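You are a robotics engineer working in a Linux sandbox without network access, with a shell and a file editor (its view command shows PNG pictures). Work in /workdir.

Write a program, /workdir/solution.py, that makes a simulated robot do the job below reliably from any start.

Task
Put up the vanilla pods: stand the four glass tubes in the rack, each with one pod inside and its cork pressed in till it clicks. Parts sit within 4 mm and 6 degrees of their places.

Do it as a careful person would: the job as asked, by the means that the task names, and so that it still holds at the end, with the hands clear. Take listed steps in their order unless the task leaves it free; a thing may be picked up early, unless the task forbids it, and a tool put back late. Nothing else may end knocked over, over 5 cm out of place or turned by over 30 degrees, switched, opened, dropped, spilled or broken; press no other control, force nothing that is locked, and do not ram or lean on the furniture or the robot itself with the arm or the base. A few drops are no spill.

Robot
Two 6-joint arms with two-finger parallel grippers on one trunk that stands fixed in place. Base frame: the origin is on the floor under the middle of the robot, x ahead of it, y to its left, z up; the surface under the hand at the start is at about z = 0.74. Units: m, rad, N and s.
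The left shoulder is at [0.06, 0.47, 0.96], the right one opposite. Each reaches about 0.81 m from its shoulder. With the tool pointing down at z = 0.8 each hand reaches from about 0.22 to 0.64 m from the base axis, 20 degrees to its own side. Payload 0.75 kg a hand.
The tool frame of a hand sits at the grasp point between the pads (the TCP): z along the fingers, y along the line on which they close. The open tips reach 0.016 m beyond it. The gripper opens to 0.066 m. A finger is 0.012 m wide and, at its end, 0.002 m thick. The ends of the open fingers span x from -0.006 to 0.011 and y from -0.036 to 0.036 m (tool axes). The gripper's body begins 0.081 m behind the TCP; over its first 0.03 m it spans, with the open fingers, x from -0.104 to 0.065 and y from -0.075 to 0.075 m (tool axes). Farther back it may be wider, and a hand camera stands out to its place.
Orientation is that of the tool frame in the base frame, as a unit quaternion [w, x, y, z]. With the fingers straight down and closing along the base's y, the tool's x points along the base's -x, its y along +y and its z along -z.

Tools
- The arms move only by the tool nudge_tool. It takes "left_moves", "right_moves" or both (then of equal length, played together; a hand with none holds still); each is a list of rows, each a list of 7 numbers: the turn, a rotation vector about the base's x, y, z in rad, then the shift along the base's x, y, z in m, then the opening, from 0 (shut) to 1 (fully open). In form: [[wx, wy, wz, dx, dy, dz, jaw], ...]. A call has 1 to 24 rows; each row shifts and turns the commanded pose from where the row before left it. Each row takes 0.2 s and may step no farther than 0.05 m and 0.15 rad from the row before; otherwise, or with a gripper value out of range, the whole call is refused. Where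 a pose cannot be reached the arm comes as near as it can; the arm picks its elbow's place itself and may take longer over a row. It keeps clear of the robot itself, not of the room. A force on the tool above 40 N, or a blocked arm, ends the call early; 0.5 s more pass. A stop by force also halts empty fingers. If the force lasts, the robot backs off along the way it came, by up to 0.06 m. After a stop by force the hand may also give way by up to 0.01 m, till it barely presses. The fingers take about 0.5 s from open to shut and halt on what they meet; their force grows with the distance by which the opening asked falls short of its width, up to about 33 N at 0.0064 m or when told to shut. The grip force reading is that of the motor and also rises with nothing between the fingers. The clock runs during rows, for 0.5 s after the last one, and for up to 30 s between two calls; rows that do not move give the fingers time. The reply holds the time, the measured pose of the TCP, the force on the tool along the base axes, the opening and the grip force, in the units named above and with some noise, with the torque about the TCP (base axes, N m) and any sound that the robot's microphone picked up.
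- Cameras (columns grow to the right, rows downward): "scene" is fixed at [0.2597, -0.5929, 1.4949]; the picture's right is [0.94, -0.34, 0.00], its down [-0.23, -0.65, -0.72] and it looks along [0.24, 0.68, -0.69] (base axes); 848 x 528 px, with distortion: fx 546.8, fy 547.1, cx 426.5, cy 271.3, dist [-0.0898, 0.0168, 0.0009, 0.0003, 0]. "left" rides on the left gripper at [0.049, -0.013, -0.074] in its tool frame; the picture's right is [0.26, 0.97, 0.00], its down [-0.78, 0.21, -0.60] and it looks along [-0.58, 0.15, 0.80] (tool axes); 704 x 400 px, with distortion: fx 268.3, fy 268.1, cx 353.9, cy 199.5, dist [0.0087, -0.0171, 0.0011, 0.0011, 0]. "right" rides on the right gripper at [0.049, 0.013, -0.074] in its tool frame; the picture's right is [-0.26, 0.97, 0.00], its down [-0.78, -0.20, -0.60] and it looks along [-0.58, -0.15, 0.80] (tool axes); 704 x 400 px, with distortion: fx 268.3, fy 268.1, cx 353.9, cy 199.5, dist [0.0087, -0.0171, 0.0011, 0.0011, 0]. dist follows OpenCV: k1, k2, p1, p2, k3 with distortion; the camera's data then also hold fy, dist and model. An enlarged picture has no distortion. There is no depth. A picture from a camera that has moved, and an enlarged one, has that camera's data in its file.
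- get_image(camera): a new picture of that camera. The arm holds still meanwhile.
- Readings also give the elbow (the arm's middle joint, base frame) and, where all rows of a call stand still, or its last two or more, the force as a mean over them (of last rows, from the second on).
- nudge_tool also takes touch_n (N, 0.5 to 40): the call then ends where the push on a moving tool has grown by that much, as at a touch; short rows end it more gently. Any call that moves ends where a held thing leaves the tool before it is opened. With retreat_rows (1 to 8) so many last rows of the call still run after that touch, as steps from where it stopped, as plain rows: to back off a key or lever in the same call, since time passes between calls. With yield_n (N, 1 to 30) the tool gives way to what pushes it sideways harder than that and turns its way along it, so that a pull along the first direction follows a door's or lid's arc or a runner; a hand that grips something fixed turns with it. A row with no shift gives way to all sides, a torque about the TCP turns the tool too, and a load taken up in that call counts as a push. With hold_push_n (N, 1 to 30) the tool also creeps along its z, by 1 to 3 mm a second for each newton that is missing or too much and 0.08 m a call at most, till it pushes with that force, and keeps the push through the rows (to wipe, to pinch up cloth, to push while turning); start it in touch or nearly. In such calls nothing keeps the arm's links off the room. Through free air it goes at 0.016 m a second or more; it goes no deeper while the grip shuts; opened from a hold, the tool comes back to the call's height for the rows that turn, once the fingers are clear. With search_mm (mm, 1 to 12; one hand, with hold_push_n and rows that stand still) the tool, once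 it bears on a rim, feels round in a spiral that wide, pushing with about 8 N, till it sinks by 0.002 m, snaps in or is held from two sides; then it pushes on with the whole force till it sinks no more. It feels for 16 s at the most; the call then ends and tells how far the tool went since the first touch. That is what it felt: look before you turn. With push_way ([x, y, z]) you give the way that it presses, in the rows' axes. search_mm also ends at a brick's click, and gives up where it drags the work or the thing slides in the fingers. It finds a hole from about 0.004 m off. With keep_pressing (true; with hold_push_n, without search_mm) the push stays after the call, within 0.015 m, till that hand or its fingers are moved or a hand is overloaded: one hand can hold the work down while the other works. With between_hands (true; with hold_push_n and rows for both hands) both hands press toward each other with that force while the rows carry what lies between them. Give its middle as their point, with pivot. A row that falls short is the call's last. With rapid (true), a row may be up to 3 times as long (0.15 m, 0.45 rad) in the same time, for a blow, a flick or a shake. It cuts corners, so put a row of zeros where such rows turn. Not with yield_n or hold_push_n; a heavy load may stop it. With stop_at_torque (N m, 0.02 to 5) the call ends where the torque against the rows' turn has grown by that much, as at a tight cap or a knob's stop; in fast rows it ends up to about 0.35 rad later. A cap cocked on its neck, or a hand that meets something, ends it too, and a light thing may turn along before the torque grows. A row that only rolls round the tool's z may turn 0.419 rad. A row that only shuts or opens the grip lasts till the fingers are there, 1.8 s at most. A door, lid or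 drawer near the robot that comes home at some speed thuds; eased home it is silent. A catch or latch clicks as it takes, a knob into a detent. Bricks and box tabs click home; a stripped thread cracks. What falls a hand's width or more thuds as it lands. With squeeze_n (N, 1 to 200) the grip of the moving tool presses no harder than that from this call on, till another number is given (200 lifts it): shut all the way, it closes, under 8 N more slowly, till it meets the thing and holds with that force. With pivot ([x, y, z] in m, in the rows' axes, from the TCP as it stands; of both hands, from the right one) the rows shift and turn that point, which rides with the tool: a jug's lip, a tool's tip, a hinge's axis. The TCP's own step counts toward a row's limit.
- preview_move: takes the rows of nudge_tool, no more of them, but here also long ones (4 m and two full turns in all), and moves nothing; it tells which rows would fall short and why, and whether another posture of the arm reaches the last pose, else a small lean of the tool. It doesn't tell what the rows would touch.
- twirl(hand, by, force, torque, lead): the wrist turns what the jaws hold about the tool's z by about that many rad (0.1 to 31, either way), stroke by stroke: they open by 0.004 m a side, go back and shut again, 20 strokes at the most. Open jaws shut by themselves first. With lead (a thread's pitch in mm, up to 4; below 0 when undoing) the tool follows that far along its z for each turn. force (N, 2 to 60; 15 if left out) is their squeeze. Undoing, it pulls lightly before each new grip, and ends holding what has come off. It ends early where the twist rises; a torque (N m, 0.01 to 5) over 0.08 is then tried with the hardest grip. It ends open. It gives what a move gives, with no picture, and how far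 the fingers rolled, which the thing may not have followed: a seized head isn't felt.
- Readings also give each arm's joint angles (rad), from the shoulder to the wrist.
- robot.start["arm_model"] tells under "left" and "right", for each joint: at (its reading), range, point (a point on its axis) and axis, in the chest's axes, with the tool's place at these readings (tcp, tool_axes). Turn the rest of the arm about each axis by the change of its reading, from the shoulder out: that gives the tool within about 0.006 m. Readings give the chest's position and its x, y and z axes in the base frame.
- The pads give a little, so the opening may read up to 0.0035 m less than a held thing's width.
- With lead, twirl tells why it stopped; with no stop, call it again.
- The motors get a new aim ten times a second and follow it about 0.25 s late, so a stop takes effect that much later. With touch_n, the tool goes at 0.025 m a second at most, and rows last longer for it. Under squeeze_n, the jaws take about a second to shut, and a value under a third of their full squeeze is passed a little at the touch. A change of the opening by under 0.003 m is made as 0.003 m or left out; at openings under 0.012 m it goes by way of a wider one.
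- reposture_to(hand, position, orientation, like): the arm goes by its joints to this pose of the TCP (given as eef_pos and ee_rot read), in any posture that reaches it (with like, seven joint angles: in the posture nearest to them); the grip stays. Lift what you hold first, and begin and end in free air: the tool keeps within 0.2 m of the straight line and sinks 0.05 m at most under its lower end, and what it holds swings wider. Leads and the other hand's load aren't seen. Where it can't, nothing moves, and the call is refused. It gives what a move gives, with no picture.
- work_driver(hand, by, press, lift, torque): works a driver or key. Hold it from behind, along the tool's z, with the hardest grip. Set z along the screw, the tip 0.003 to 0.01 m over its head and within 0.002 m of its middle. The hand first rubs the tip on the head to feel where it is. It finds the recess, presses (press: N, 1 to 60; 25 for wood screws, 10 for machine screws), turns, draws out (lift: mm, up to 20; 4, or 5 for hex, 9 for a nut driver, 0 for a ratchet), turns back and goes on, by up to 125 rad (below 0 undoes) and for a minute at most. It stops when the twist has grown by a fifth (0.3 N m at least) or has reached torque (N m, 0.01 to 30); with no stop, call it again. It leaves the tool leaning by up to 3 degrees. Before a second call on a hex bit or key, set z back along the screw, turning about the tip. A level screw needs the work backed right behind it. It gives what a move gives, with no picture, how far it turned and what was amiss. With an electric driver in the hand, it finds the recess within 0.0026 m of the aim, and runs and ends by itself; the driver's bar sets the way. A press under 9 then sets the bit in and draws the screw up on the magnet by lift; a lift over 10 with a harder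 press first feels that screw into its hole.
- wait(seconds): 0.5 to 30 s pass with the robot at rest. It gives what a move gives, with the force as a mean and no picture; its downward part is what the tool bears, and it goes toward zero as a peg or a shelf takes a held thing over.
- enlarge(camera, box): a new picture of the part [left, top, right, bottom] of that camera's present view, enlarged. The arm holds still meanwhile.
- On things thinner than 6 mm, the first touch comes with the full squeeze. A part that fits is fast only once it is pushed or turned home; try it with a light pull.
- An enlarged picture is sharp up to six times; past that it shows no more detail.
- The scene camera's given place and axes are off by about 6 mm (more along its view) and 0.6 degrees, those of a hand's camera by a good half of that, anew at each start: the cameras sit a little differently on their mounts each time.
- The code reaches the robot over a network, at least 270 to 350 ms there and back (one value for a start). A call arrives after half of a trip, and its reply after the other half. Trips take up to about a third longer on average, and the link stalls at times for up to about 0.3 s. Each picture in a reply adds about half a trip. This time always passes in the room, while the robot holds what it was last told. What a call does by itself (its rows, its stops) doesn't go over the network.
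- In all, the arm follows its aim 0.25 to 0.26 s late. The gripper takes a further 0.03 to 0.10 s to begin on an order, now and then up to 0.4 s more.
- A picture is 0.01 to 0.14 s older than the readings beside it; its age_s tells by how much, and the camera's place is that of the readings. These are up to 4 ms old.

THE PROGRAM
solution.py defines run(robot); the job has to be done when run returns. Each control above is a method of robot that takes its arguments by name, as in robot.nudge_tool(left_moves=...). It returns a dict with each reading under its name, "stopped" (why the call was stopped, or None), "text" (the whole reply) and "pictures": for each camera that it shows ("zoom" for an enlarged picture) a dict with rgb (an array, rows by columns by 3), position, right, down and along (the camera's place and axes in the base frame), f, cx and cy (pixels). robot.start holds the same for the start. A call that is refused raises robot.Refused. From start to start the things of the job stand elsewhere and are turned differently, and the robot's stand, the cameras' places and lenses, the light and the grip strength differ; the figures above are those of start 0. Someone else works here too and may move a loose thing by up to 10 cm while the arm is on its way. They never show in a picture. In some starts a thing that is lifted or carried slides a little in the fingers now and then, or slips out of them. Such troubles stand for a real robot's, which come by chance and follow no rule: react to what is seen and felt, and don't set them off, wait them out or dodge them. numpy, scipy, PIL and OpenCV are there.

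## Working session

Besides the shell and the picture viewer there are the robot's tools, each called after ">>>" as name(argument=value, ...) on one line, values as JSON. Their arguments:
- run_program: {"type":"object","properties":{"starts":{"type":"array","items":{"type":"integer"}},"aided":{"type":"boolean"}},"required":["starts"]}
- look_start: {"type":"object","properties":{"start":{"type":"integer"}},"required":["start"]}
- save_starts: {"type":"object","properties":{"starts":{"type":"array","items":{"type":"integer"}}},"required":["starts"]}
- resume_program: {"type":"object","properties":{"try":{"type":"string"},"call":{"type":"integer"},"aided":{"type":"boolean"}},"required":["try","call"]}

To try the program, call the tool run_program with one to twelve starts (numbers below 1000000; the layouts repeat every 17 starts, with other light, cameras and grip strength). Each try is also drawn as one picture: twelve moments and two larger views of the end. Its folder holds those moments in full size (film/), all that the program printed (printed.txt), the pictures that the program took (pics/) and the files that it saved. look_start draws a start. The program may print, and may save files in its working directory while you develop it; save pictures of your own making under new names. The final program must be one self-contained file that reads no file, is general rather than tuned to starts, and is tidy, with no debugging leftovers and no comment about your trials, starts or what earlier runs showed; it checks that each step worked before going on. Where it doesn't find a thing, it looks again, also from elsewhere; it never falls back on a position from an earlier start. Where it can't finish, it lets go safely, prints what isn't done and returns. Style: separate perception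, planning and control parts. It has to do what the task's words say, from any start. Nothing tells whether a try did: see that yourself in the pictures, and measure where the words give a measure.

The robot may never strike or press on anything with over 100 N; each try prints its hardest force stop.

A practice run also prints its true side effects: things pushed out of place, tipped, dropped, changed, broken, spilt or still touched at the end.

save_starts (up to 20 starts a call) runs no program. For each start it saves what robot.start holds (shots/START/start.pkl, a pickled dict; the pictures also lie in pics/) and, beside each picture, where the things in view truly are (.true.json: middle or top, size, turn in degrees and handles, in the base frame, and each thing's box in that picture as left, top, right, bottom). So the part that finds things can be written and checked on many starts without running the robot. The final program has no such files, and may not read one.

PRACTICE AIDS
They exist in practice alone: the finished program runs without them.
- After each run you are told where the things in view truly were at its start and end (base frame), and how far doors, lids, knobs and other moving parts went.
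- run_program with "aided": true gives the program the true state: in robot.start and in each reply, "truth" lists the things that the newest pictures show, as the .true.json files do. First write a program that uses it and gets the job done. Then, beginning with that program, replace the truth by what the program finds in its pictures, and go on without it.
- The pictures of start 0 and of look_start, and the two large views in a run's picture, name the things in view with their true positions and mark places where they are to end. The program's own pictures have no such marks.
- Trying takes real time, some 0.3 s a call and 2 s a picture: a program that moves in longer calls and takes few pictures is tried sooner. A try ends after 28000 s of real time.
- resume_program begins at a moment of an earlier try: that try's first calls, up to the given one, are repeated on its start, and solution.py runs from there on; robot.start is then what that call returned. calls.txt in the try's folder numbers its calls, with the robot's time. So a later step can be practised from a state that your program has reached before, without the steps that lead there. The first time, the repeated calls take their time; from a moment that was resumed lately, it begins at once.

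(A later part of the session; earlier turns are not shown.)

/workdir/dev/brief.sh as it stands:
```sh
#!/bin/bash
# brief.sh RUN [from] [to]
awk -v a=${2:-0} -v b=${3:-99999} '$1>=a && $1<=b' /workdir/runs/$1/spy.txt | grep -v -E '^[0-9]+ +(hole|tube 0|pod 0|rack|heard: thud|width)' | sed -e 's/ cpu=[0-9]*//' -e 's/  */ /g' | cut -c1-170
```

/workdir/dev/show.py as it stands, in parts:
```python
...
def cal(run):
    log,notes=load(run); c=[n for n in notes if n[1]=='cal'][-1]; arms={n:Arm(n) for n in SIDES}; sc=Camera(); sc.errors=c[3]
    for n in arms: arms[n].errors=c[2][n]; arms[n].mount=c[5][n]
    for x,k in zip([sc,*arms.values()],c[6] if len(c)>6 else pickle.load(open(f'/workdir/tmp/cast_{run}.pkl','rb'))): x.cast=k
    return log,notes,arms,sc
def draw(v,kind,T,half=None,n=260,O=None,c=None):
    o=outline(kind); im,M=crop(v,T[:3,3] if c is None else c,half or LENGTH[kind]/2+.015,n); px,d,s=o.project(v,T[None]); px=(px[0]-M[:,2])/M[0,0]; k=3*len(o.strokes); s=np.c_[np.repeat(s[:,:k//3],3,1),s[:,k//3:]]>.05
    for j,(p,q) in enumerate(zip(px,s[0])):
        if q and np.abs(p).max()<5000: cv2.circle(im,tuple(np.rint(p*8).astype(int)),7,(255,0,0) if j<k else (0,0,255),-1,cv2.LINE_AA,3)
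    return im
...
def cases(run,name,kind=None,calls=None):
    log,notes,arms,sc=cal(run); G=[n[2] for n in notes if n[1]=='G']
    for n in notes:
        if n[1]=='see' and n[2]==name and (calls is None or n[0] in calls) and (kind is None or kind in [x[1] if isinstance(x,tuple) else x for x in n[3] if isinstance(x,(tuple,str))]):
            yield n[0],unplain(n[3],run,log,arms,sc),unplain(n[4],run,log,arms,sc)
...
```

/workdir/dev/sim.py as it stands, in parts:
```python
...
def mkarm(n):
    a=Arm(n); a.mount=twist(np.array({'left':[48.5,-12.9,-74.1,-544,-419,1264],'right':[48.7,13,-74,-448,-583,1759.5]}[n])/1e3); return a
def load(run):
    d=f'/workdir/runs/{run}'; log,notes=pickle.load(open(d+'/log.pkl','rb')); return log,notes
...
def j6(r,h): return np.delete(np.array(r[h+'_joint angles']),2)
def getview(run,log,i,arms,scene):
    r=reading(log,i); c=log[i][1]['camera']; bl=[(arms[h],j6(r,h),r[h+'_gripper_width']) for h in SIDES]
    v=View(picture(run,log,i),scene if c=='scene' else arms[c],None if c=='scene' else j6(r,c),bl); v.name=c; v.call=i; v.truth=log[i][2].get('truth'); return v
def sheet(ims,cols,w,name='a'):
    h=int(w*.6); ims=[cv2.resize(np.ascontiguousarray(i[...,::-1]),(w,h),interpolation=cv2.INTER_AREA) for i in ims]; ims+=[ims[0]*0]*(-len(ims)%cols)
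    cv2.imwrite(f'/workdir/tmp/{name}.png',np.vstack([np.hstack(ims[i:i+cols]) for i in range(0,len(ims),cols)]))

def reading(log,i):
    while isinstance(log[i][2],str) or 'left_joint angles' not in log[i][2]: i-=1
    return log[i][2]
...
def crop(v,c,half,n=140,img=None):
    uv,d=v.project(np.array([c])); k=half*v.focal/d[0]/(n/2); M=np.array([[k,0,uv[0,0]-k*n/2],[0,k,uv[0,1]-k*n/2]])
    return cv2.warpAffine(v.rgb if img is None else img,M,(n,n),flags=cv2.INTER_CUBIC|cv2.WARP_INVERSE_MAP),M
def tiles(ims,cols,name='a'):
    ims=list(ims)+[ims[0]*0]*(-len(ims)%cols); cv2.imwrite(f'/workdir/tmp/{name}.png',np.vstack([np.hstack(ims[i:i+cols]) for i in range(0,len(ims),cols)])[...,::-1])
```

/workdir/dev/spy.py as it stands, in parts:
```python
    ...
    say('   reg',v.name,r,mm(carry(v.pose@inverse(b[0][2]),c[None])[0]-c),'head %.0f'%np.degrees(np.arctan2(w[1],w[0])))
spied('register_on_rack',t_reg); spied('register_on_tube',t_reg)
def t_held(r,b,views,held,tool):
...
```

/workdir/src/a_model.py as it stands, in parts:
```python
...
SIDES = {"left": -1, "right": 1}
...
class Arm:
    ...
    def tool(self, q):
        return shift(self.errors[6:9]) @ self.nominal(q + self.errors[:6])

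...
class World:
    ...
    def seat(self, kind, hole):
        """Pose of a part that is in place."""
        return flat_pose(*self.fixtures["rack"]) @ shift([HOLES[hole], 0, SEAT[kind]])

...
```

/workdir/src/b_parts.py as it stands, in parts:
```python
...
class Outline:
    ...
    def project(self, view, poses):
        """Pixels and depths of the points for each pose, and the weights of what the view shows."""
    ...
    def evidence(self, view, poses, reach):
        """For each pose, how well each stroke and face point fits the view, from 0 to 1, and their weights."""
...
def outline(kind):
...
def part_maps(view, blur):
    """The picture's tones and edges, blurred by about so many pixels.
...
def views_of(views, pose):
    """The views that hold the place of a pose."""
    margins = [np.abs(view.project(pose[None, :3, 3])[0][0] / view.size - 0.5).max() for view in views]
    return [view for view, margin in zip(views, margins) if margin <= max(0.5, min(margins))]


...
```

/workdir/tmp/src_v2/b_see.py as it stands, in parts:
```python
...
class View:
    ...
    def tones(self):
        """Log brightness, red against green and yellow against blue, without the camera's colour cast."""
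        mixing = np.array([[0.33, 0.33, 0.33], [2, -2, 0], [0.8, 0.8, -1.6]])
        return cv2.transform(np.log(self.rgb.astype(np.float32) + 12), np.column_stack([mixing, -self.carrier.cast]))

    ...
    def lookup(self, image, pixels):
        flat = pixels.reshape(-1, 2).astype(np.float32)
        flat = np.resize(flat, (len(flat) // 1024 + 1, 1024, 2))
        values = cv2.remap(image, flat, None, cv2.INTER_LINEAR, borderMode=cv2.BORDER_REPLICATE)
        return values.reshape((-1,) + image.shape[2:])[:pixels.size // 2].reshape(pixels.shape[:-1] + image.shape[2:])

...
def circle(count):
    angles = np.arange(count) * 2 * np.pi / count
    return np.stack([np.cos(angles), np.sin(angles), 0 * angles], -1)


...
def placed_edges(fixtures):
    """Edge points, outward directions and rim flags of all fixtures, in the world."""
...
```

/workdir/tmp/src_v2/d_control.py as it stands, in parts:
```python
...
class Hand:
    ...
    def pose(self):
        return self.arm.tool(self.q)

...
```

```bash
cd /workdir; tail -5 tmp/load.txt; dev/brief.sh 018_start14 | grep -v ' reg '
```

```text
 05:25:12 up  4:37,  0 users,  load average: 0.52, 0.65, 0.86
 05:26:12 up  4:38,  0 users,  load average: 0.24, 0.54, 0.81
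 05:27:12 up  4:39,  0 users,  load average: 0.39, 0.55, 0.80
 05:28:12 up  4:40,  0 users,  load average: 0.29, 0.49, 0.76
 05:29:12 up  4:41,  0 users,  load average: 0.59, 0.55, 0.77
0 calibrate t=0
60 calibrate True [2.0 0.4]
60 survey t=161
70 world rack [0.548 0.228 0.222] [0.1 -0.2] |||
70 cork 0.42 err[-0.2 -0.3 0.4] tilt 90/90
70 draw_rack t=171
93 survey t=261
96 moved rack [-0.005 0.004 0.023]
103 world rack [0.394 0.071 0.212] [-0.3 0.4] |||
103 cork 0.45 err[0.7 1.3 -0.6] tilt 0/0; 0.39 err[-0.1 -0.9 0.6] tilt 90/90
103 draw_rack t=270
125 survey t=350
128 moved rack [0.005 0.012 0.069]
135 world rack [0.378 0.076 0.092] [0.2 -0.1] |||
135 cork 0.47 err[3.9 7.0 -9.1] tilt 1/0; 0.39 err[-0.1 -1.0 0.6] tilt 90/90
135 draw_rack t=359
135 fetch tube 3 t=359
135 chose left [602.7 483.5 767.0] plan_transfer lean 0 angle 90
138 near tube 0.47 moved 4.2 err[0.0 -0.3 -1.5] tilt 91/90
146 stopped in row 5 (left hand): the held thing left the tool; the commanded pose is now the measured o [14. 0. 1.] [-0. 0. 0.]
149 SETBACK in fetch the left arm stopped: stopped in row 5 (left hand): the held thing left the tool; the commanded pose is now the measured one
149 survey t=414
158 world rack [0.378 0.076 0.091] [0.1 -0.1] |||
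158 cork 0.47 err[3.8 7.0 -9.0] tilt 1/0; 0.40 err[-0.1 -0.9 0.6] tilt 90/90
158 fetch tube 3 t=420
158 chose left [598.4 484.2 767.1] plan_transfer lean 0 angle 90
161 near tube 0.49 moved 4.0 err[0.1 -0.4 -1.4] tilt 91/90
166 put_in left 3 t=460
192 held tube 0.41 foot moved [0.8 1.6 -4.0] err[0.3 1.6 -0.3] tilt 1/1 
197 lower True [-0.7 -0.4 0.4]
202 fetch tube 2 t=565
202 chose left [600.6 421.5 766.9] plan_transfer lean 5 angle 95
206 near tube 0.49 moved 4.2 err[0.9 -0.7 -1.4] tilt 91/90
212 put_in left 2 t=593
239 SETBACK in put_in the place is not seen where it was
239 survey t=687
244 moved rack [-0.077 -0.036 0.013]
260 world rack [0.3 0.04 0.102] [-0.0 0.4] |||
260 cork 0.45 err[3.8 7.1 -9.0] tilt 1/0; 0.38 err[0.1 -0.7 0.2] tilt 90/90; 0.32 err[-23.2 -34.3 2.0] tilt 16/0
260 put_in left 3 t=748
272 held tube 0.36 foot moved [-0.0 0.9 -0.8] err[-0.4 1.3 -0.5] tilt 1/1 
280 lower True [0.3 -0.0 -0.4]
285 fetch tube 2 t=827
285 chose left [598.7 362.0 767.0] plan_transfer lean 0 angle 90
289 near tube 0.51 moved 2.6 err[0.1 -0.7 -0.9] tilt 91/90
295 put_in left 2 t=855
307 held tube 0.31 foot moved [0.7 5.1 0.9] err[0.1 1.5 0.6] tilt 0/1 
311 lower True [-0.0 -0.1 0.4]
316 fetch tube 1 t=908
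316 chose left [604.3 540.1 767.3] plan_transfer lean 0 angle 90
320 near tube 0.50 moved 4.6 err[0.2 -0.3 -2.0] tilt 91/90
326 put_in left 1 t=937
337 held tube 0.36 foot moved [-0.3 4.8 0.0] err[-1.3 1.2 -0.7] tilt 1/1 
337 SETBACK in put_in the tube cannot be put in as it is held
337 survey t=969
357 world rack [0.3 0.04 0.1 ] [-0.0 0.2] ||t|t
357 cork 0.55 err[0.8 2.0 -1.4] tilt 1/0; 0.44 err[3.9 7.0 -9.1] tilt 1/0; 0.44 err[-20.2 -32.0 0.4] tilt 6/0; 0.39 err[0.2 -0.2 -0.3] tilt 90/90
357 lay_down left 1 t=1025
365 survey t=1072
381 world rack [0.3 0.04 0.099] [-0.0 0.2] ||t|t
381 cork 0.51 err[0.0 0.7 0.6] tilt 1/0; 0.41 err[-0.6 -1.8 1.7] tilt 90/90; 0.40 err[0.1 0.2 0.8] tilt 0/0; 0.34 err[-20.7 -31.5 0.1] tilt 8/0
381 fetch tube 1 t=1105
381 chose left [400.5 220.8 752.1] plan_transfer lean 15 angle 75
385 near tube 0.50 moved 0.6 err[0.5 -0.8 -0.1] tilt 90/90
390 put_in left 1 t=1152
404 held tube 0.36 foot moved [0.5 0.8 0.4] err[0.5 0.9 0.5] tilt 0/0 
407 lower True [0.6 0.8 0.9]
412 fetch tube 0 t=1211
416 search tube t=1232
460 SETBACK in choose no loose tube is in sight
460 survey t=1374
476 world rack [0.3 0.039 0.1 ] [-0.1 0.1] |t|t|t
476 cork 0.52 err[0.1 0.8 0.4] tilt 1/0; 0.40 err[-0.5 -1.6 1.5] tilt 90/90; 0.40 err[0.2 0.4 0.6] tilt 1/0; 0.33 err[-20.7 -31.6 0.3] tilt 8/0
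476 fetch tube 0 t=1405
476 search tube t=1405
520 SETBACK in choose no loose tube is in sight
520 survey t=1568
535 world rack [0.3 0.039 0.1 ] [-0.1 0.1] |t|t|t
535 cork 0.50 err[0.0 0.7 0.6] tilt 1/0; 0.40 err[-0.4 -1.6 1.6] tilt 90/90; 0.39 err[0.1 0.1 0.8] tilt 1/0; 0.33 err[-20.5 -32.3 1.0] tilt 6/0
535 fetch tube 0 t=1598
535 search tube t=1598
577 SETBACK in choose no loose tube is in sight
577 survey t=1767
592 world rack [0.3 0.039 0.1 ] [-0.1 0.1] |t|t|t
592 cork 0.54 err[0.2 0.9 0.4] tilt 1/0; 0.40 err[-0.5 -1.7 1.6] tilt 90/90; 0.40 err[0.3 0.4 0.6] tilt 0/0; 0.33 err[-20.7 -31.5 0.2] tilt 7/0
592 fetch tube 0 t=1798
593 search tube t=1829
637 SETBACK in choose no loose tube is in sight
```

View /workdir/runs/018_start14/film.png

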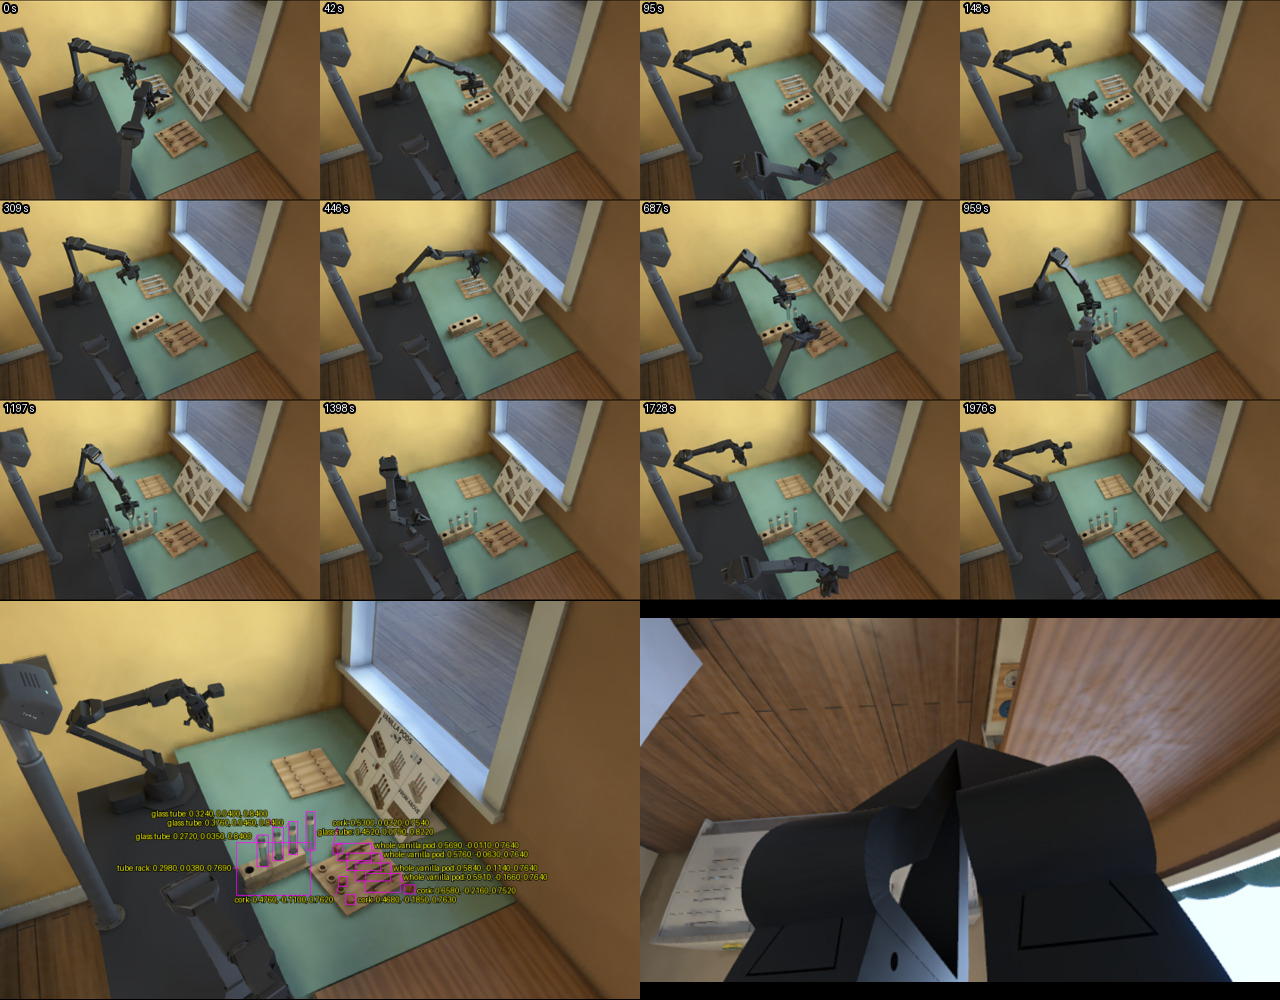

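```bash
cd /workdir/dev; python - <<'E'
from show import *
log,notes,arms,sc=cal('018_start14')
last=None
for i in range(195,245):
    r=log[i][2]
    t=[x for x in (r.get('truth') or []) if x['name']=='tube rack']
    P=[arms[h].tool(j6(r,h))[:3,3].round(2).tolist() for h in SIDES] if 'left_joint angles' in r else ''
    if t or log[i][0]!='enlarge': print(i,log[i][0][:5],'%.0f'%r.get('t',0),t and t[0]['centre'],P)
    if i>222: break
E
cd ..; dev/brief.sh 018_start11 | grep -v -E ' reg .* True'| cut -c1-150 | awk '$1>290'
```

```text
195 nudge 554 [0.298, 0.038, 0.769] [[0.46, 0.08, 0.91], [0.35, 0.06, 0.92]]
196 nudge 556 [0.298, 0.038, 0.769] [[0.45, 0.08, 0.89], [0.35, 0.06, 0.92]]
197 nudge 559 [0.298, 0.038, 0.769] [[0.46, 0.08, 0.87], [0.35, 0.06, 0.92]]
198 nudge 560 [0.298, 0.038, 0.769] [[0.45, 0.08, 0.87], [0.35, 0.06, 0.92]]
199 nudge 563 [0.298, 0.038, 0.769] [[0.46, 0.11, 0.87], [0.35, 0.06, 0.92]]
200 nudge 565 [0.298, 0.038, 0.769] [[0.47, 0.14, 0.87], [0.35, 0.06, 0.92]]
201 enlar 0 [0.298, 0.038, 0.769] 
202 enlar 0 [0.298, 0.038, 0.769] 
203 nudge 572 [0.298, 0.038, 0.769] [[0.51, 0.27, 0.85], [0.35, 0.06, 0.93]]
204 nudge 576 [0.298, 0.038, 0.769] [[0.62, 0.42, 0.83], [0.35, 0.06, 0.93]]
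205 enlar 0 [0.298, 0.038, 0.769] 
206 enlar 0 [0.298, 0.038, 0.769] 
207 nudge 582 [0.298, 0.038, 0.769] [[0.62, 0.42, 0.8], [0.35, 0.06, 0.93]]
208 nudge 584 [0.298, 0.038, 0.769] [[0.62, 0.42, 0.8], [0.35, 0.06, 0.93]]
209 nudge 586 [0.298, 0.038, 0.769] [[0.62, 0.42, 0.77], [0.35, 0.06, 0.93]]
210 nudge 588 [0.298, 0.038, 0.769] [[0.62, 0.42, 0.77], [0.35, 0.06, 0.93]]
211 nudge 590 [0.298, 0.038, 0.769] [[0.62, 0.42, 0.77], [0.35, 0.06, 0.93]]
212 nudge 593 [0.298, 0.038, 0.769] [[0.62, 0.42, 0.82], [0.35, 0.06, 0.93]]
213 nudge 596 [0.298, 0.038, 0.769] [[0.62, 0.42, 0.82], [0.3, 0.06, 0.93]]
214 nudge 600 [0.298, 0.038, 0.769] [[0.51, 0.23, 0.89], [0.3, 0.06, 0.93]]
215 nudge 604 [0.298, 0.038, 0.769] [[0.4, 0.08, 0.92], [0.3, 0.06, 0.93]]
216 nudge 606 [0.298, 0.038, 0.769] [[0.4, 0.08, 0.92], [0.3, 0.06, 0.93]]
217 nudge 608 [0.298, 0.038, 0.769] [[0.4, 0.08, 0.92], [0.3, 0.06, 0.93]]
218 enlar 0 [0.298, 0.038, 0.769] 
219 enlar 0 [0.298, 0.038, 0.769] 
220 nudge 614 [0.298, 0.038, 0.769] [[0.4, 0.08, 0.92], [0.31, -0.02, 0.88]]
221 nudge 619 [0.298, 0.038, 0.769] [[0.4, 0.08, 0.92], [0.3, -0.0, 0.88]]
222 nudge 624 [0.298, 0.038, 0.769] [[0.41, 0.08, 0.92], [0.41, 0.01, 0.9]]
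223 enlar 0 [0.298, 0.038, 0.769] 
291 reg scene False [1.1 0.9 0.2] head 65
296 held pod 0.43 foot moved [-0.7 2.5 -2.8] err[1.2 -1.3 -2.2] tilt 1/1 tube off [1.3 -0.5 0.0]
300 lower True [1.1 -0.4 4.3]
305 fetch pod 2 t=784
305 chose right [622.0 -259.2 764.4] plan_transfer lean 15 angle 105
309 near pod 0.70 moved 1.1 err[0.7 -1.1 -0.2] tilt 89/90
314 put_in right 2 t=808
328 held pod 0.38 foot moved [-1.7 3.0 -0.9] err[1.6 -0.4 0.1] tilt 1/1 tube off [0.9 -0.9 0.0]
334 lower True [0.6 0.7 -1.1]
339 SETBACK in put_in the pod is not seen in its place
339 survey t=867
359 world rack [ 0.387 0.024 -0.241] [0.7 -0.6] t|t|tp|tp
359 cork 0.59 err[1.0 0.5 0.2] tilt 2/3; 0.53 err[0.3 0.3 0.3] tilt 179/180; 0.46 err[0.9 0.0 -0.0] tilt 179/180; 0.38 err[0.1 -0.2 0.2] tilt 63/64
359 fetch pod 1 t=914
359 chose right [622.3 -207.3 764.4] plan_transfer lean 22 angle 110
364 near pod 0.63 moved 0.5 err[0.5 -1.7 0.3] tilt 90/90
371 put_in right 1 t=972
380 reg scene False [4.6 -3.4 -0.4] head 74
385 held pod 0.41 foot moved [0.3 1.0 -2.8] err[1.5 -1.1 -0.0] tilt 2/2 tube off [1.4 -1.3 0.0]
391 lower True [-0.1 -0.1 -0.4]
396 fetch pod 0 t=1034
396 chose right [623.0 -155.5 764.6] plan_transfer lean 22 angle 110
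401 near pod 0.58 moved 0.8 err[0.7 -1.8 0.4] tilt 90/90
405 put_in right 0 t=1063
417 reg scene False [0.0 -0.0 0.0] head 77
423 held pod 0.37 foot moved [-1.6 -0.6 -3.6] err[0.9 -1.0 -1.3] tilt 2/1 tube off [0.0 -0.7 0.0]
426 lower True [-0.7 0.1 1.3]
431 survey t=1128
451 world rack [ 0.387 0.024 -0.242] [0.7 -0.6] tp|tp|tp|tp
451 cork 0.59 err[0.6 0.0 -0.3] tilt 2/3; 0.59 err[0.2 0.1 0.5] tilt 180/180; 0.56 err[0.7 -0.1 0.4] tilt 179/180; 0.39 err[-0.2 -0.7 1.2] tilt 63/64
451 fetch cork 3 t=1181
451 chose right [523.9 -258.2 761.7] plan_transfer lean 28 angle 30
455 near cork 0.58 moved 1.2 err[0.1 -0.7 -0.0] tilt 2/3
462 put_in right 3 t=1234
474 held cork 0.45 foot moved [-1.9 -0.2 1.4] err[0.8 -0.6 -0.1] tilt 1/1 tube off [1.3 -0.6 0.0]
481 lower True [0.6 0.6 3.2]
486 SETBACK in put_in the cork is not seen in its place
486 survey t=1289
504 world rack [ 0.387 0.024 -0.242] [0.7 -0.6] tp|tp|tp|tpc
504 cork 0.59 err[0.2 0.2 0.5] tilt 180/180; 0.55 err[0.7 -0.1 0.5] tilt 179/180; 0.39 err[-0.2 -0.7 1.3] tilt 63/64
504 fetch cork 2 t=1332
504 chose right [380.7 -172.5 753.3] plan_transfer lean 21 angle 42
508 near cork 0.49 moved 2.2 err[0.2 -0.2 -0.5] tilt 64/64
515 put_in right 2 t=1375
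531 held cork 0.35 foot moved [-3.6 -0.4 -0.7] err[2.4 1.2 0.6] tilt 2/1 tube off [0.9 -0.9 0.0]
538 lower True [0.0 1.1 5.4]
543 fetch cork 1 t=1431
543 chose right [400.5 -261.5 753.5] plan_relay lean 54 angle 126
546 near cork 0.56 moved 0.8 err[-0.2 -0.3 0.6] tilt 179/180
551 lay_down right 1 t=1457
562 survey t=1486
581 world rack [ 0.387 0.024 -0.242] [0.7 -0.5] tp|tp|tpc|tpc
581 cork 0.56 err[0.6 -0.1 0.5] tilt 180/180; 0.38 err[0.0 0.3 0.1] tilt 90/90
581 fetch cork 1 t=1532
581 chose right [343.2 -240.7 754.1] plan_transfer lean 54 angle 36
585 near cork None
585 SETBACK in fetch the cork is not where it was seen
585 survey t=1559
602 world rack [ 0.387 0.024 -0.242] [0.7 -0.6] tp|tp|tpc|tpc
602 cork 0.55 err[0.7 -0.1 0.7] tilt 180/180; 0.38 err[-0.1 0.2 0.0] tilt 90/90
602 fetch cork 1 t=1599
602 chose right [343.1 -240.7 754.0] plan_transfer lean 36 angle 54
606 near cork 0.33 moved 0.8 err[-0.2 0.2 0.8] tilt 90/90
611 put_in right 1 t=1636
624 held cork 0.44 foot moved [-1.9 -0.7 -2.6] err[1.5 -0.0 -0.7] tilt 1/1 tube off [1.5 -1.2 0.0]
630 lower True [0.0 1.1 2.5]
635 fetch cork 0 t=1686
635 chose right [487.5 -398.5 753.7] plan_relay lean 36 angle 144
639 near cork 0.62 moved 0.8 err[0.7 -0.5 0.9] tilt 178/180
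648 lay_down right 0 t=1720
656 survey t=1742
675 world rack [ 0.387 0.024 -0.242] [0.7 -0.6] tp|tpc|tpc|tpc
675 cork 0.33 err[0.3 -0.3 0.4] tilt 90/90
675 fetch cork 0 t=1784
675 chose right [399.5 -243.0 754.4] plan_transfer lean 36 angle 54
679 near cork 0.33 moved 0.4 err[0.3 -0.3 0.6] tilt 89/90
686 put_in right 0 t=1834
695 held cork 0.56 foot moved [-2.3 -0.8 -4.0] err[-0.2 -1.2 -0.7] tilt 3/2 tube off [0.0 -0.6 0.0]
699 lower True [-0.3 -0.0 1.6]
704 survey t=1874
724 world rack [ 0.387 0.024 -0.242] [0.7 -0.6] tpc|tpc|tpc|tpc
724 press 3 t=1923
737 heard: snap [-0. 0. 23.] [1. 0. 0.]
739 press 2 t=1958
749 heard: snap [ 3. -6. 24.] [ 1. -0. 0.]
751 press 1 t=1986
762 heard: snap [-2. 4. 25.] [ 1. -1. 0.]
764 press 0 t=2009
775 heard: snap [-3. 5. 23.] [ 0. -1. 0.]
777 survey t=2038
793 world rack [ 0.387 0.024 -0.242] [0.7 -0.6] tpc!|tpc!|tpc!|tpc!
793 wind_up t=2072
```

```bash
cd /workdir/dev; python - <<'E'
from show import *
log,notes,arms,sc=cal('018_start14')
last=None
for i in range(150,196):
    r=log[i][2]
    t=[x for x in (r.get('truth') or []) if x['name']=='tube rack']
    P=[arms[h].tool(j6(r,h))[:3,3].round(2).tolist() for h in SIDES] if 'left_joint angles' in r else ''
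    if t and t[0]['centre']!=last: print(i,log[i][0][:5],'%.0f'%r.get('t',0),t and t[0]['centre'],P); last=t[0]['centre']
ims=[]
for c,a,r in cases('018_start14','register_on_rack',calls=range(166,193)):
    v=a[0]; im=v.rgb.copy(); px,d=v.project(placed_edges({'rack':a[1]})[0])
    for p in px: cv2.circle(im,tuple(p.astype(int)),3,(255,0,0),-1)
    cv2.putText(im,f'{c} {r}',(10,40),0,1.3,(255,255,255),3); ims.append(im)
sheet(ims,3,420)
E
awk '$1>=160 && $1<=202' ../runs/018_start14/spy.txt
```

```text
150 nudge 420 [0.376, 0.075, 0.769] [[0.26, 0.47, 1.05], [0.12, -0.66, 1.04]]
177 nudge 500 [0.298, 0.038, 0.769] [[0.46, 0.09, 0.92], [0.46, 0.01, 0.89]]
161   near tube 0.49 moved 4.0 err[0.1 -0.4 -1.4] tilt 91/90
166   width 22.3
166 put_in left 3 t=460 cpu=122
173    reg scene True [0.1 0.5 -0.5] head 71
174    reg right True [1.0 1.6 -0.2] head 45
178    reg right False [0.0 -0.0 0.0] head 140
180    reg right False [-0.0 0.0 0.0] head 130
184    reg right False [0.0 0.0 -0.0] head 22
188    reg right False [-0.0 0.0 0.0] head 137
192    reg right False [0.0 0.0 0.0] head 47
192   held tube 0.41 foot moved [0.8 1.6 -4.0] err[0.3 1.6 -0.3] tilt 1/1 
197   lower True [-0.7 -0.4 0.4]
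202     hole 3 tube 0.09 cork 0.00 shadow ['s 0.07', 'r 0.07']
202 fetch tube 2 t=565 cpu=125
202   chose left [600.6 421.5 766.9] plan_transfer lean 5 angle 95
```

View /workdir/tmp/a.png

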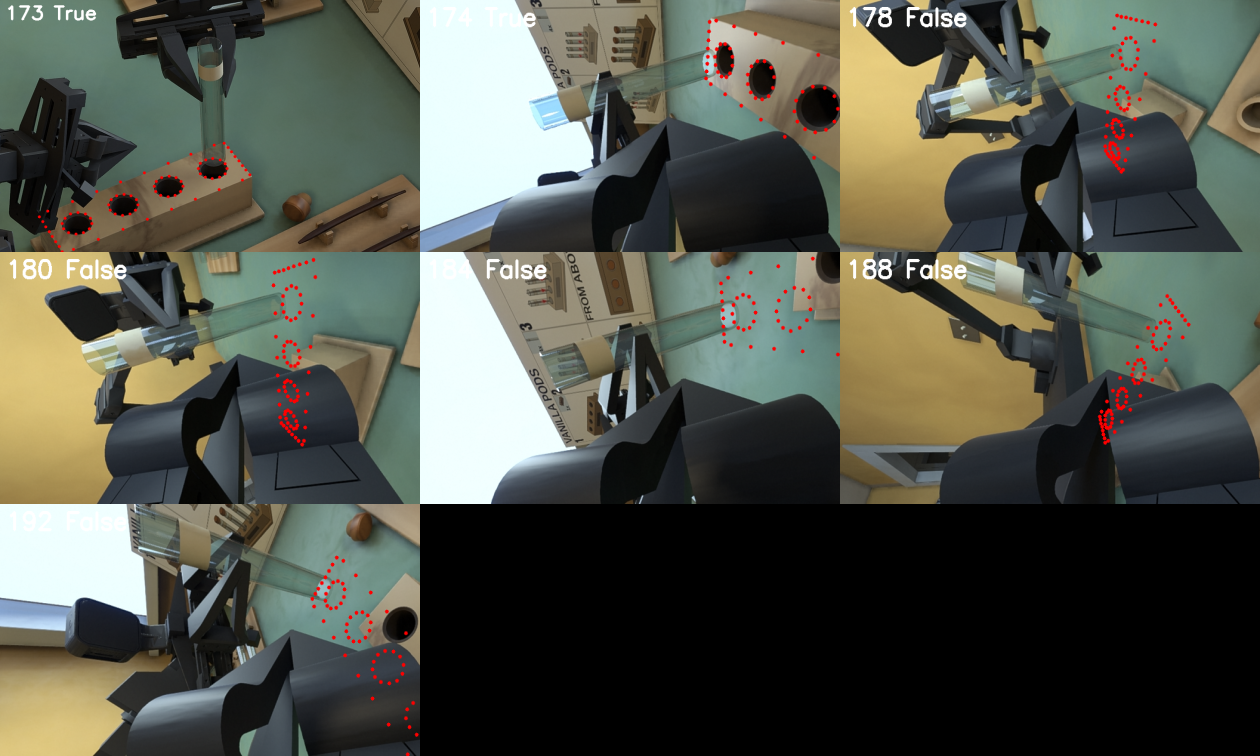

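```bash
cd /workdir; for r in 018_start11 018_start5; do echo $r; grep -A1 -E "lower" runs/$r/spy.txt | grep hole | tr -s ' ' ; done; dev/brief.sh 018_start5 | grep -v -E ' reg .* True'| cut -c1-150 | awk '$1>400'
```

```text
018_start11
141 hole 3 tube 0.47 cork 0.01 shadow ['r 0.02']
173 hole 2 tube 0.51 cork 0.00 shadow ['r 0.06']
206 hole 1 tube 0.36 cork 0.01 shadow ['r -0.01']
253 hole 0 tube 0.32 cork 0.03 shadow ['r 0.07']
486 hole 3 tube 0.42 cork 0.00 shadow []
543 hole 2 tube 0.52 cork 0.52 shadow ['l 0.33']
635 hole 1 tube 0.48 cork 0.60 shadow ['l 0.27']
704 hole 0 tube 0.46 cork 0.55 shadow []
018_start5
144 hole 3 tube 0.43 cork 0.00 shadow ['s 0.05', 'r 0.03']
173 hole 2 tube 0.37 cork 0.00 shadow ['r 0.02']
202 hole 1 tube 0.42 cork 0.00 shadow ['r 0.17']
233 hole 0 tube 0.44 cork 0.01 shadow ['r 0.02']
433 hole 3 tube 0.38 cork 0.58 shadow []
462 hole 2 tube 0.38 cork 0.57 shadow ['l 0.39']
508 hole 1 tube 0.37 cork 0.64 shadow []
602 hole 0 tube 0.36 cork 0.49 shadow ['l 0.37']
408 world rack [ 0.391 0.031 -0.106] [-0.9 -0.7] tp|tp|tp|tp
408 cork 0.56 err[-0.3 0.2 0.2] tilt 0/0; 0.52 err[-0.5 1.2 -0.1] tilt 2/0; 0.52 err[0.1 0.2 -0.2] tilt 2/0; 0.47 err[-6.2 -2.4 0.9] tilt 1/180
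408 fetch cork 3 t=1054
408 chose right [504.4 -304.1 762.2] plan_transfer lean 30 angle 30
412 near cork 0.59 moved 0.5 err[0.1 0.1 -0.1] tilt 1/0
416 put_in right 3 t=1102
421 reg scene False [-0.0 -0.0 0.0] head 58
424 held cork 0.40 foot moved [-0.1 -2.9 1.5] err[0.0 -1.0 -0.1] tilt 0/1 tube off [-0.4 -1.6 0.0]
428 lower True [0.5 -0.5 1.4]
433 fetch cork 2 t=1138
433 chose right [481.7 -232.3 762.9] plan_transfer lean 31 angle 30
436 near cork 0.58 moved 2.5 err[-1.6 2.0 -1.2] tilt 1/0
443 put_in right 2 t=1165
447 reg scene False [-0.0 -0.0 0.0] head 61
451 held cork 0.50 foot moved [0.1 -3.7 1.2] err[-0.3 -0.5 -0.7] tilt 2/1 tube off [-0.1 -0.7 0.0]
457 lower True [0.3 0.7 3.8]
462 fetch cork 1 t=1203
462 chose right [478.8 -180.3 762.8] plan_transfer lean 26 angle 24
466 near cork 0.60 moved 2.9 err[1.1 0.4 -0.9] tilt 2/0
473 put_in right 1 t=1236
480 reg scene False [-0.0 -0.0 0.0] head 64
483 held cork 0.50 foot moved [-0.0 -3.3 2.3] err[-0.7 0.1 -0.2] tilt 4/4 tube off [-0.7 0.2 0.0]
492 lower False [-1.3 -1.3 25.3]
492 put_in right 1 t=1276
496 reg scene False [-0.0 -0.0 0.0] head 64
499 held cork 0.54 foot moved [0.1 -0.2 0.5] err[-0.5 -0.1 -1.4] tilt 1/1 tube off [-0.7 0.2 0.0]
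503 lower True [0.5 0.5 3.1]
508 fetch cork 0 t=1303
508 chose right [635.0 -366.7 753.9] plan_transfer lean 23 angle 24
511 near cork 0.53 moved 27.2 err[0.3 0.6 0.9] tilt 178/180
511 SETBACK in fetch the cork is not within reach
511 survey t=1310
516 moved pod board [-0.004 -0.003 -0. ]
531 world rack [ 0.391 0.031 -0.105] [-0.9 -0.7] tp|tpc|tpc|tpc
531 cork 0.39 err[-0.3 0.7 0.1] tilt 180/180
531 fetch cork 0 t=1356
531 chose right [640.9 -363.5 753.1] plan_relay lean 36 angle 144
535 near cork 0.52 moved 2.2 err[-0.3 -0.6 1.5] tilt 178/180
544 lay_down right 0 t=1403
555 survey t=1433
572 world rack [ 0.391 0.031 -0.106] [-0.9 -0.7] tp|tpc|tpc|tpc
572 cork 0.54 err[-0.8 0.1 0.5] tilt 62/63
572 fetch cork 0 t=1469
572 chose right [399.1 -328.1 753.5] plan_transfer lean 38 angle 24
576 near cork 0.51 moved 2.3 err[-0.8 0.5 -1.7] tilt 62/63
581 put_in right 0 t=1510
587 reg scene False [-0.0 -0.0 0.0] head 68
590 held cork 0.40 foot moved [-0.3 -3.2 2.0] err[-0.7 -0.9 -0.9] tilt 2/3 tube off [-0.4 -0.8 0.0]
597 lower True [-0.9 0.4 2.6]
602 survey t=1553
622 world rack [ 0.391 0.031 -0.106] [-0.9 -0.7] tpc|tpc|tpc|tpc
622 press 3 t=1601
634 heard: snap [ 10. -12. 28.] [-0. 0. -0.]
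636 press 2 t=1634
648 heard: snap [ 3. -4. 24.] [ 1. 0. -1.]
650 press 1 t=1664
658 heard: snap [ 6. -7. 21.] [-0. 0. -0.]
660 press 0 t=1682
669 heard: snap [ 1. -2. 19.] [ 1. 0. -0.]
671 survey t=1701
689 world rack [ 0.391 0.031 -0.105] [-0.9 -0.7] tpc!|tpc!|tpc!|tpc!
689 wind_up t=1738
```

```bash
cd /workdir/dev; python - <<'E'
from show import *
ims=[]
for c,a,r in cases('018_start11','refit_loose',calls=(508,585,606,679)):
    vs,p,F=a; 
    for v in vs: ims.append(crop(v,p.pose[:3,3],.035,210)[0]); ims.append(draw(v,'cork',(r or p).pose,.035,210,c=p.pose[:3,3]))
for c,a,r in cases('018_start11','find_contents',calls=(339,486)):
    vs,w,h=a
    for v in vs: ims.append(crop(v,w.seat('tube',h)[:3,3]+[0,0,.03],.09,210)[0]); ims.append(draw(v,'tube',w.seat('tube',h),.09,210,c=w.seat('tube',h)[:3,3]+[0,0,.03]))
tiles(ims,8)
E
```

```text
(no output)
```

View /workdir/tmp/a.png

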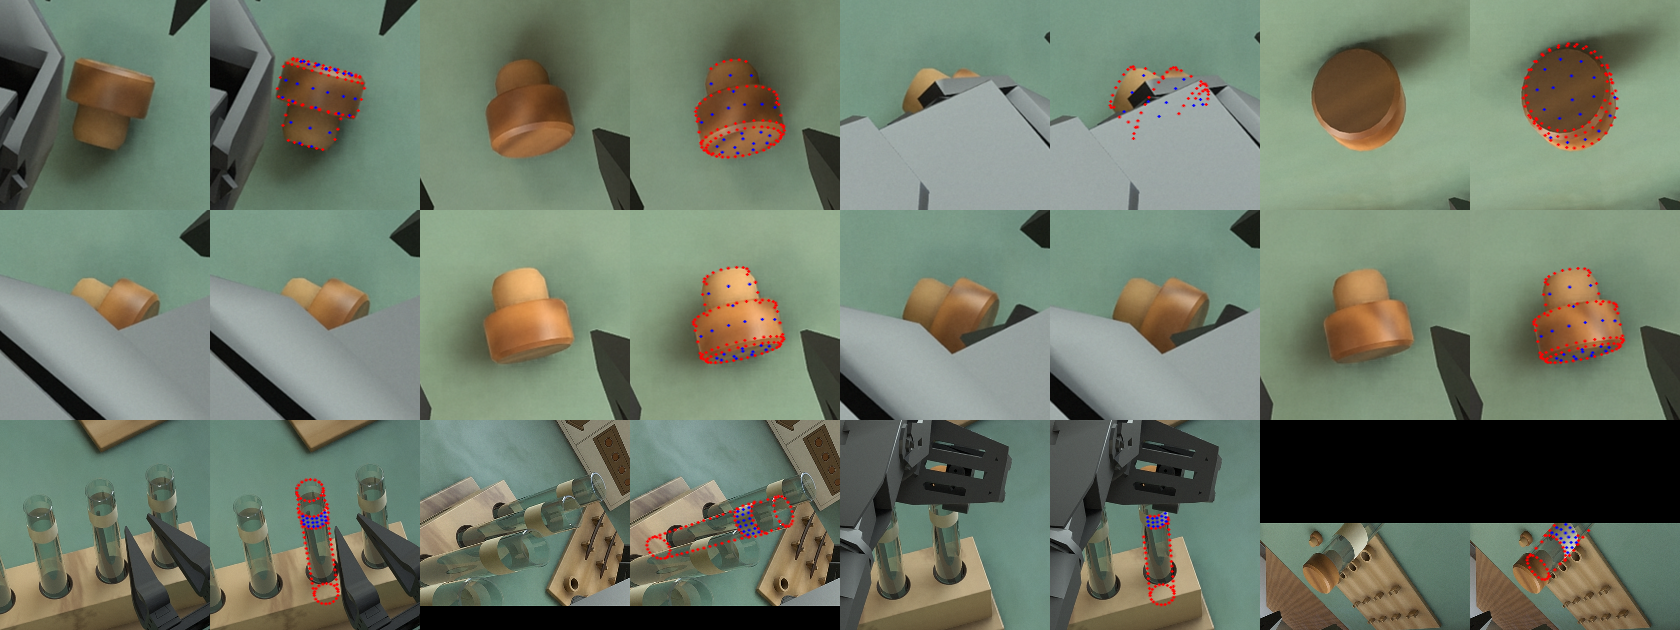

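```bash
cd /workdir; for r in 018_start11 018_start5; do grep -A1 -E "thud" runs/$r/spy.txt | grep hole | tr -s ' ' ; done; cd dev; cat > t47.py <<'E'
from show import *
def split(views,kind,pose):
    m=outline(kind); out=''
    for v in views:
        f,w=m.evidence(v,pose[None],.0007); n=len(m.strokes); f=np.sqrt(np.clip(f[0],0,1)); w=w[0]
        if w.sum()<.5: continue
        px,d,_=m.project(v,pose[None]); t=v.lookup(part_maps(v,2)[0],px[0,3*n:]); head=(w[n:]>0)&(m.tones[:,1]>.5); plug=(w[n:]>0)&~head
        out+=' | %s e%.2f(%.1f) c%.2f(%.1f)'%(v.name[0],(f*w)[:n].sum()/(w[:n].sum()+1e-6),w[:n].sum(),(f*w)[n:].sum()/(w[n:].sum()+1e-6),w[n:].sum())+''.join(' '+str(np.median(t[s],0).round(2)) for s in (head,plug) if s.any())
    return out
if __name__=='__main__':
  for run in ('018_start11','018_start5'):
    for c,a,r in cases(run,'refit_loose','cork'):
        vs,p,F=a; mask=r or p; print(c,'%.2f'%(r.score if r else 0),split(vs,'cork',mask.pose))
  for c,a,r in cases('018_start14','update_world',calls=(357,)):
    log,notes=load('018_start14'); n=[n for n in notes if n[0]==c and n[1]=='see' and n[2]=='update_world'][0]
    for p in n[5][0][2]:
        if p[1]=='cork': print('%.2f'%p[3],p[2][:3,3].round(3),split(views_of(a[1],p[2]),'cork',p[2]))
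E
python t47.py
```

```text
305 hole 3 tube 0.50 cork 0.00 shadow []
339 hole 2 tube 0.47 cork 0.01 shadow ['l 0.05']
396 hole 1 tube 0.50 cork 0.00 shadow []
431 hole 0 tube 0.49 cork 0.01 shadow ['l 0.37']
286 hole 3 tube 0.39 cork 0.00 shadow ['l 0.25']
318 hole 2 tube 0.40 cork 0.01 shadow ['l 0.39']
351 hole 1 tube 0.43 cork 0.00 shadow ['l 0.30']
387 hole 0 tube 0.33 cork 0.01 shadow ['l 0.47']
455 0.58  | s e0.92(7.1) c0.67(3.6) [4.73 0.54 0.67] | r e0.91(15.6) c0.64(8.4) [4.59 0.65 0.93] [3.82 0.74 1.12]
508 0.49  | s e0.86(12.9) c0.45(11.2) [4.74 0.35 0.65] [4.28 0.47 0.82] | r e0.85(14.1) c0.82(8.8) [4.62 0.55 0.86] [4.42 0.48 0.99]
546 0.56  | s e0.86(19.6) c0.75(8.8) [4.27 0.6  0.88] [4.93 0.41 0.82] | r e0.84(17.4) c0.74(8.8) [4.46 0.54 0.89] [4.96 0.36 0.78]
585 0.00  | s e0.43(10.4) c0.19(4.4) [ 5.13 -0.09  0.01] [4.56 0.37 0.74] | r e0.80(14.2) c0.56(7.2) [4.34 0.44 0.8 ]
606 0.33  | r e0.82(15.3) c0.42(8.8) [4.6  0.37 0.74] [5.11 0.37 0.79]
639 0.62  | s e0.91(2.9) c0.97(1.6) [4.61 0.6  0.79] [4.68 0.45 0.8 ] | r e0.94(18.9) c0.64(9.6) [4.34 0.55 0.87] [4.71 0.44 0.79]
679 0.33  | r e0.80(15.3) c0.44(8.8) [4.47 0.37 0.68] [4.91 0.38 0.77]
412 0.59  | s e0.88(12.5) c0.74(6.8) [4.73 0.55 0.64] | r e0.87(15.6) c0.75(8.4) [4.7  0.63 0.84] [4.03 0.63 0.97]
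436 0.58  | r e0.89(15.4) c0.74(8.4) [4.8  0.63 0.94] [4.2  0.67 0.9 ]
466 0.60  | s e0.85(10.2) c0.68(5.6) [4.75 0.53 0.69] | r e0.89(14.5) c0.84(7.6) [4.8  0.59 0.81] [4.21 0.65 1.09]
511 0.53  | s e0.95(5.1) c0.40(2.4) [3.94 0.66 1.01] | r e0.87(18.8) c0.69(8.8) [4.19 0.64 0.83] [4.61 0.47 0.78]
535 0.52  | r e0.92(19.5) c0.56(9.6) [4.19 0.44 0.53] [4.51 0.4  0.69]
576 0.51  | s e0.84(14.8) c0.82(8.8) [4.28 0.57 0.87] [4.59 0.51 0.79] | r e0.75(15.6) c0.77(8.4) [4.29 0.6  0.97] [4.72 0.43 0.72]
0.55 [ 0.471 -0.181  0.762]  | s e0.87(14.9) c0.63(8.4) [4.29 0.67 0.81] [3.95 0.64 0.99] | s e0.90(14.9) c0.63(8.4) [4.28 0.67 0.81] [3.9  0.68 0.99] | s e0.89(14.9) c0.63(8.4) [4.28 0.67 0.81] [3.9  0.67 0.97]
0.44 [ 0.482 -0.101  0.753]  | s e0.84(15.4) c0.58(8.4) [4.28 0.68 0.81] [3.52 0.69 0.96] | s e0.85(15.4) c0.58(8.4) [4.28 0.68 0.82] [3.52 0.79 1.  ] | s e0.80(15.4) c0.61(8.4) [4.29 0.67 0.8 ] [3.66 0.68 0.98] | s e0.82(15.4) c0.58(8.4) [4.28 0.68 0.82] [3.54 0.73 0.99] | s e0.77(11.2) c0.46(6.0) [4.1  0.69 0.84] [3.58 0.73 0.99]
0.44 [ 0.458 -0.14   0.762]  | s e0.84(15.6) c0.54(8.4) [3.9  0.55 0.91] [3.93 0.52 0.84] | s e0.82(10.4) c0.52(5.6) [3.9  0.55 0.9 ] | s e0.83(15.6) c0.54(8.4) [3.89 0.55 0.87] [4.   0.5  0.82] | s e0.83(15.6) c0.55(8.4) [3.92 0.55 0.9 ] [3.94 0.51 0.84] | s e0.81(15.6) c0.54(8.4) [3.9  0.55 0.88] [3.96 0.51 0.84]
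0.39 [0.532 0.034 0.754]  | s e0.88(15.3) c0.42(8.8) [3.83 0.7  1.09] [4.39 0.36 0.65] | s e0.88(15.3) c0.42(8.8) [3.83 0.71 1.1 ] [4.39 0.34 0.63] | s e0.87(15.3) c0.41(8.8) [3.83 0.7  1.07] [4.38 0.35 0.65] | r e0.89(15.4) c0.30(8.4) [4.01 0.64 1.09] [4.74 0.1  0.34]
```

```bash
cd /workdir/dev; python - <<'E'
from show import *
ims=[]
for st in (0,3,7,11):
    s=pickle.load(open(f'/workdir/shots/{st}/start.pkl','rb')); arms={n:mkarm(n) for n in SIDES}
log,notes,arms,sc=cal('018_start11')
idx=[i for i,l in enumerate(log) if l[0]=='enlarge' and l[1]['camera']=='scene' and i>60]
sel=[]
for i in idx:
    r=reading(log,i); q=j6(r,'right')
    if np.abs(q-j6(reading(log,61),'right')).max()<.1: continue
    b=log[i][1]['box']; sel.append((b[2]-b[0],i))
for _,i in sorted(sel)[::-1][:24:2]:
    v=getview('018_start11',log,i,arms,sc); im=v.rgb.copy(); m=(v.hidden_beyond<8).astype(np.uint8)
    cv2.drawContours(im,cv2.findContours(m,cv2.RETR_LIST,cv2.CHAIN_APPROX_NONE)[0],-1,(255,0,0),3); ims.append(im)
v=getview('018_start11',log,584,arms,sc) if log[584][1]['camera']=='scene' else None; im=v.rgb.copy(); cv2.drawContours(im,cv2.findContours((v.hidden_beyond<8).astype(np.uint8),cv2.RETR_LIST,cv2.CHAIN_APPROX_NONE)[0],-1,(255,0,0),3); ims[-1]=im
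sheet(ims,4,400)
E
```

```text
(no output)
```

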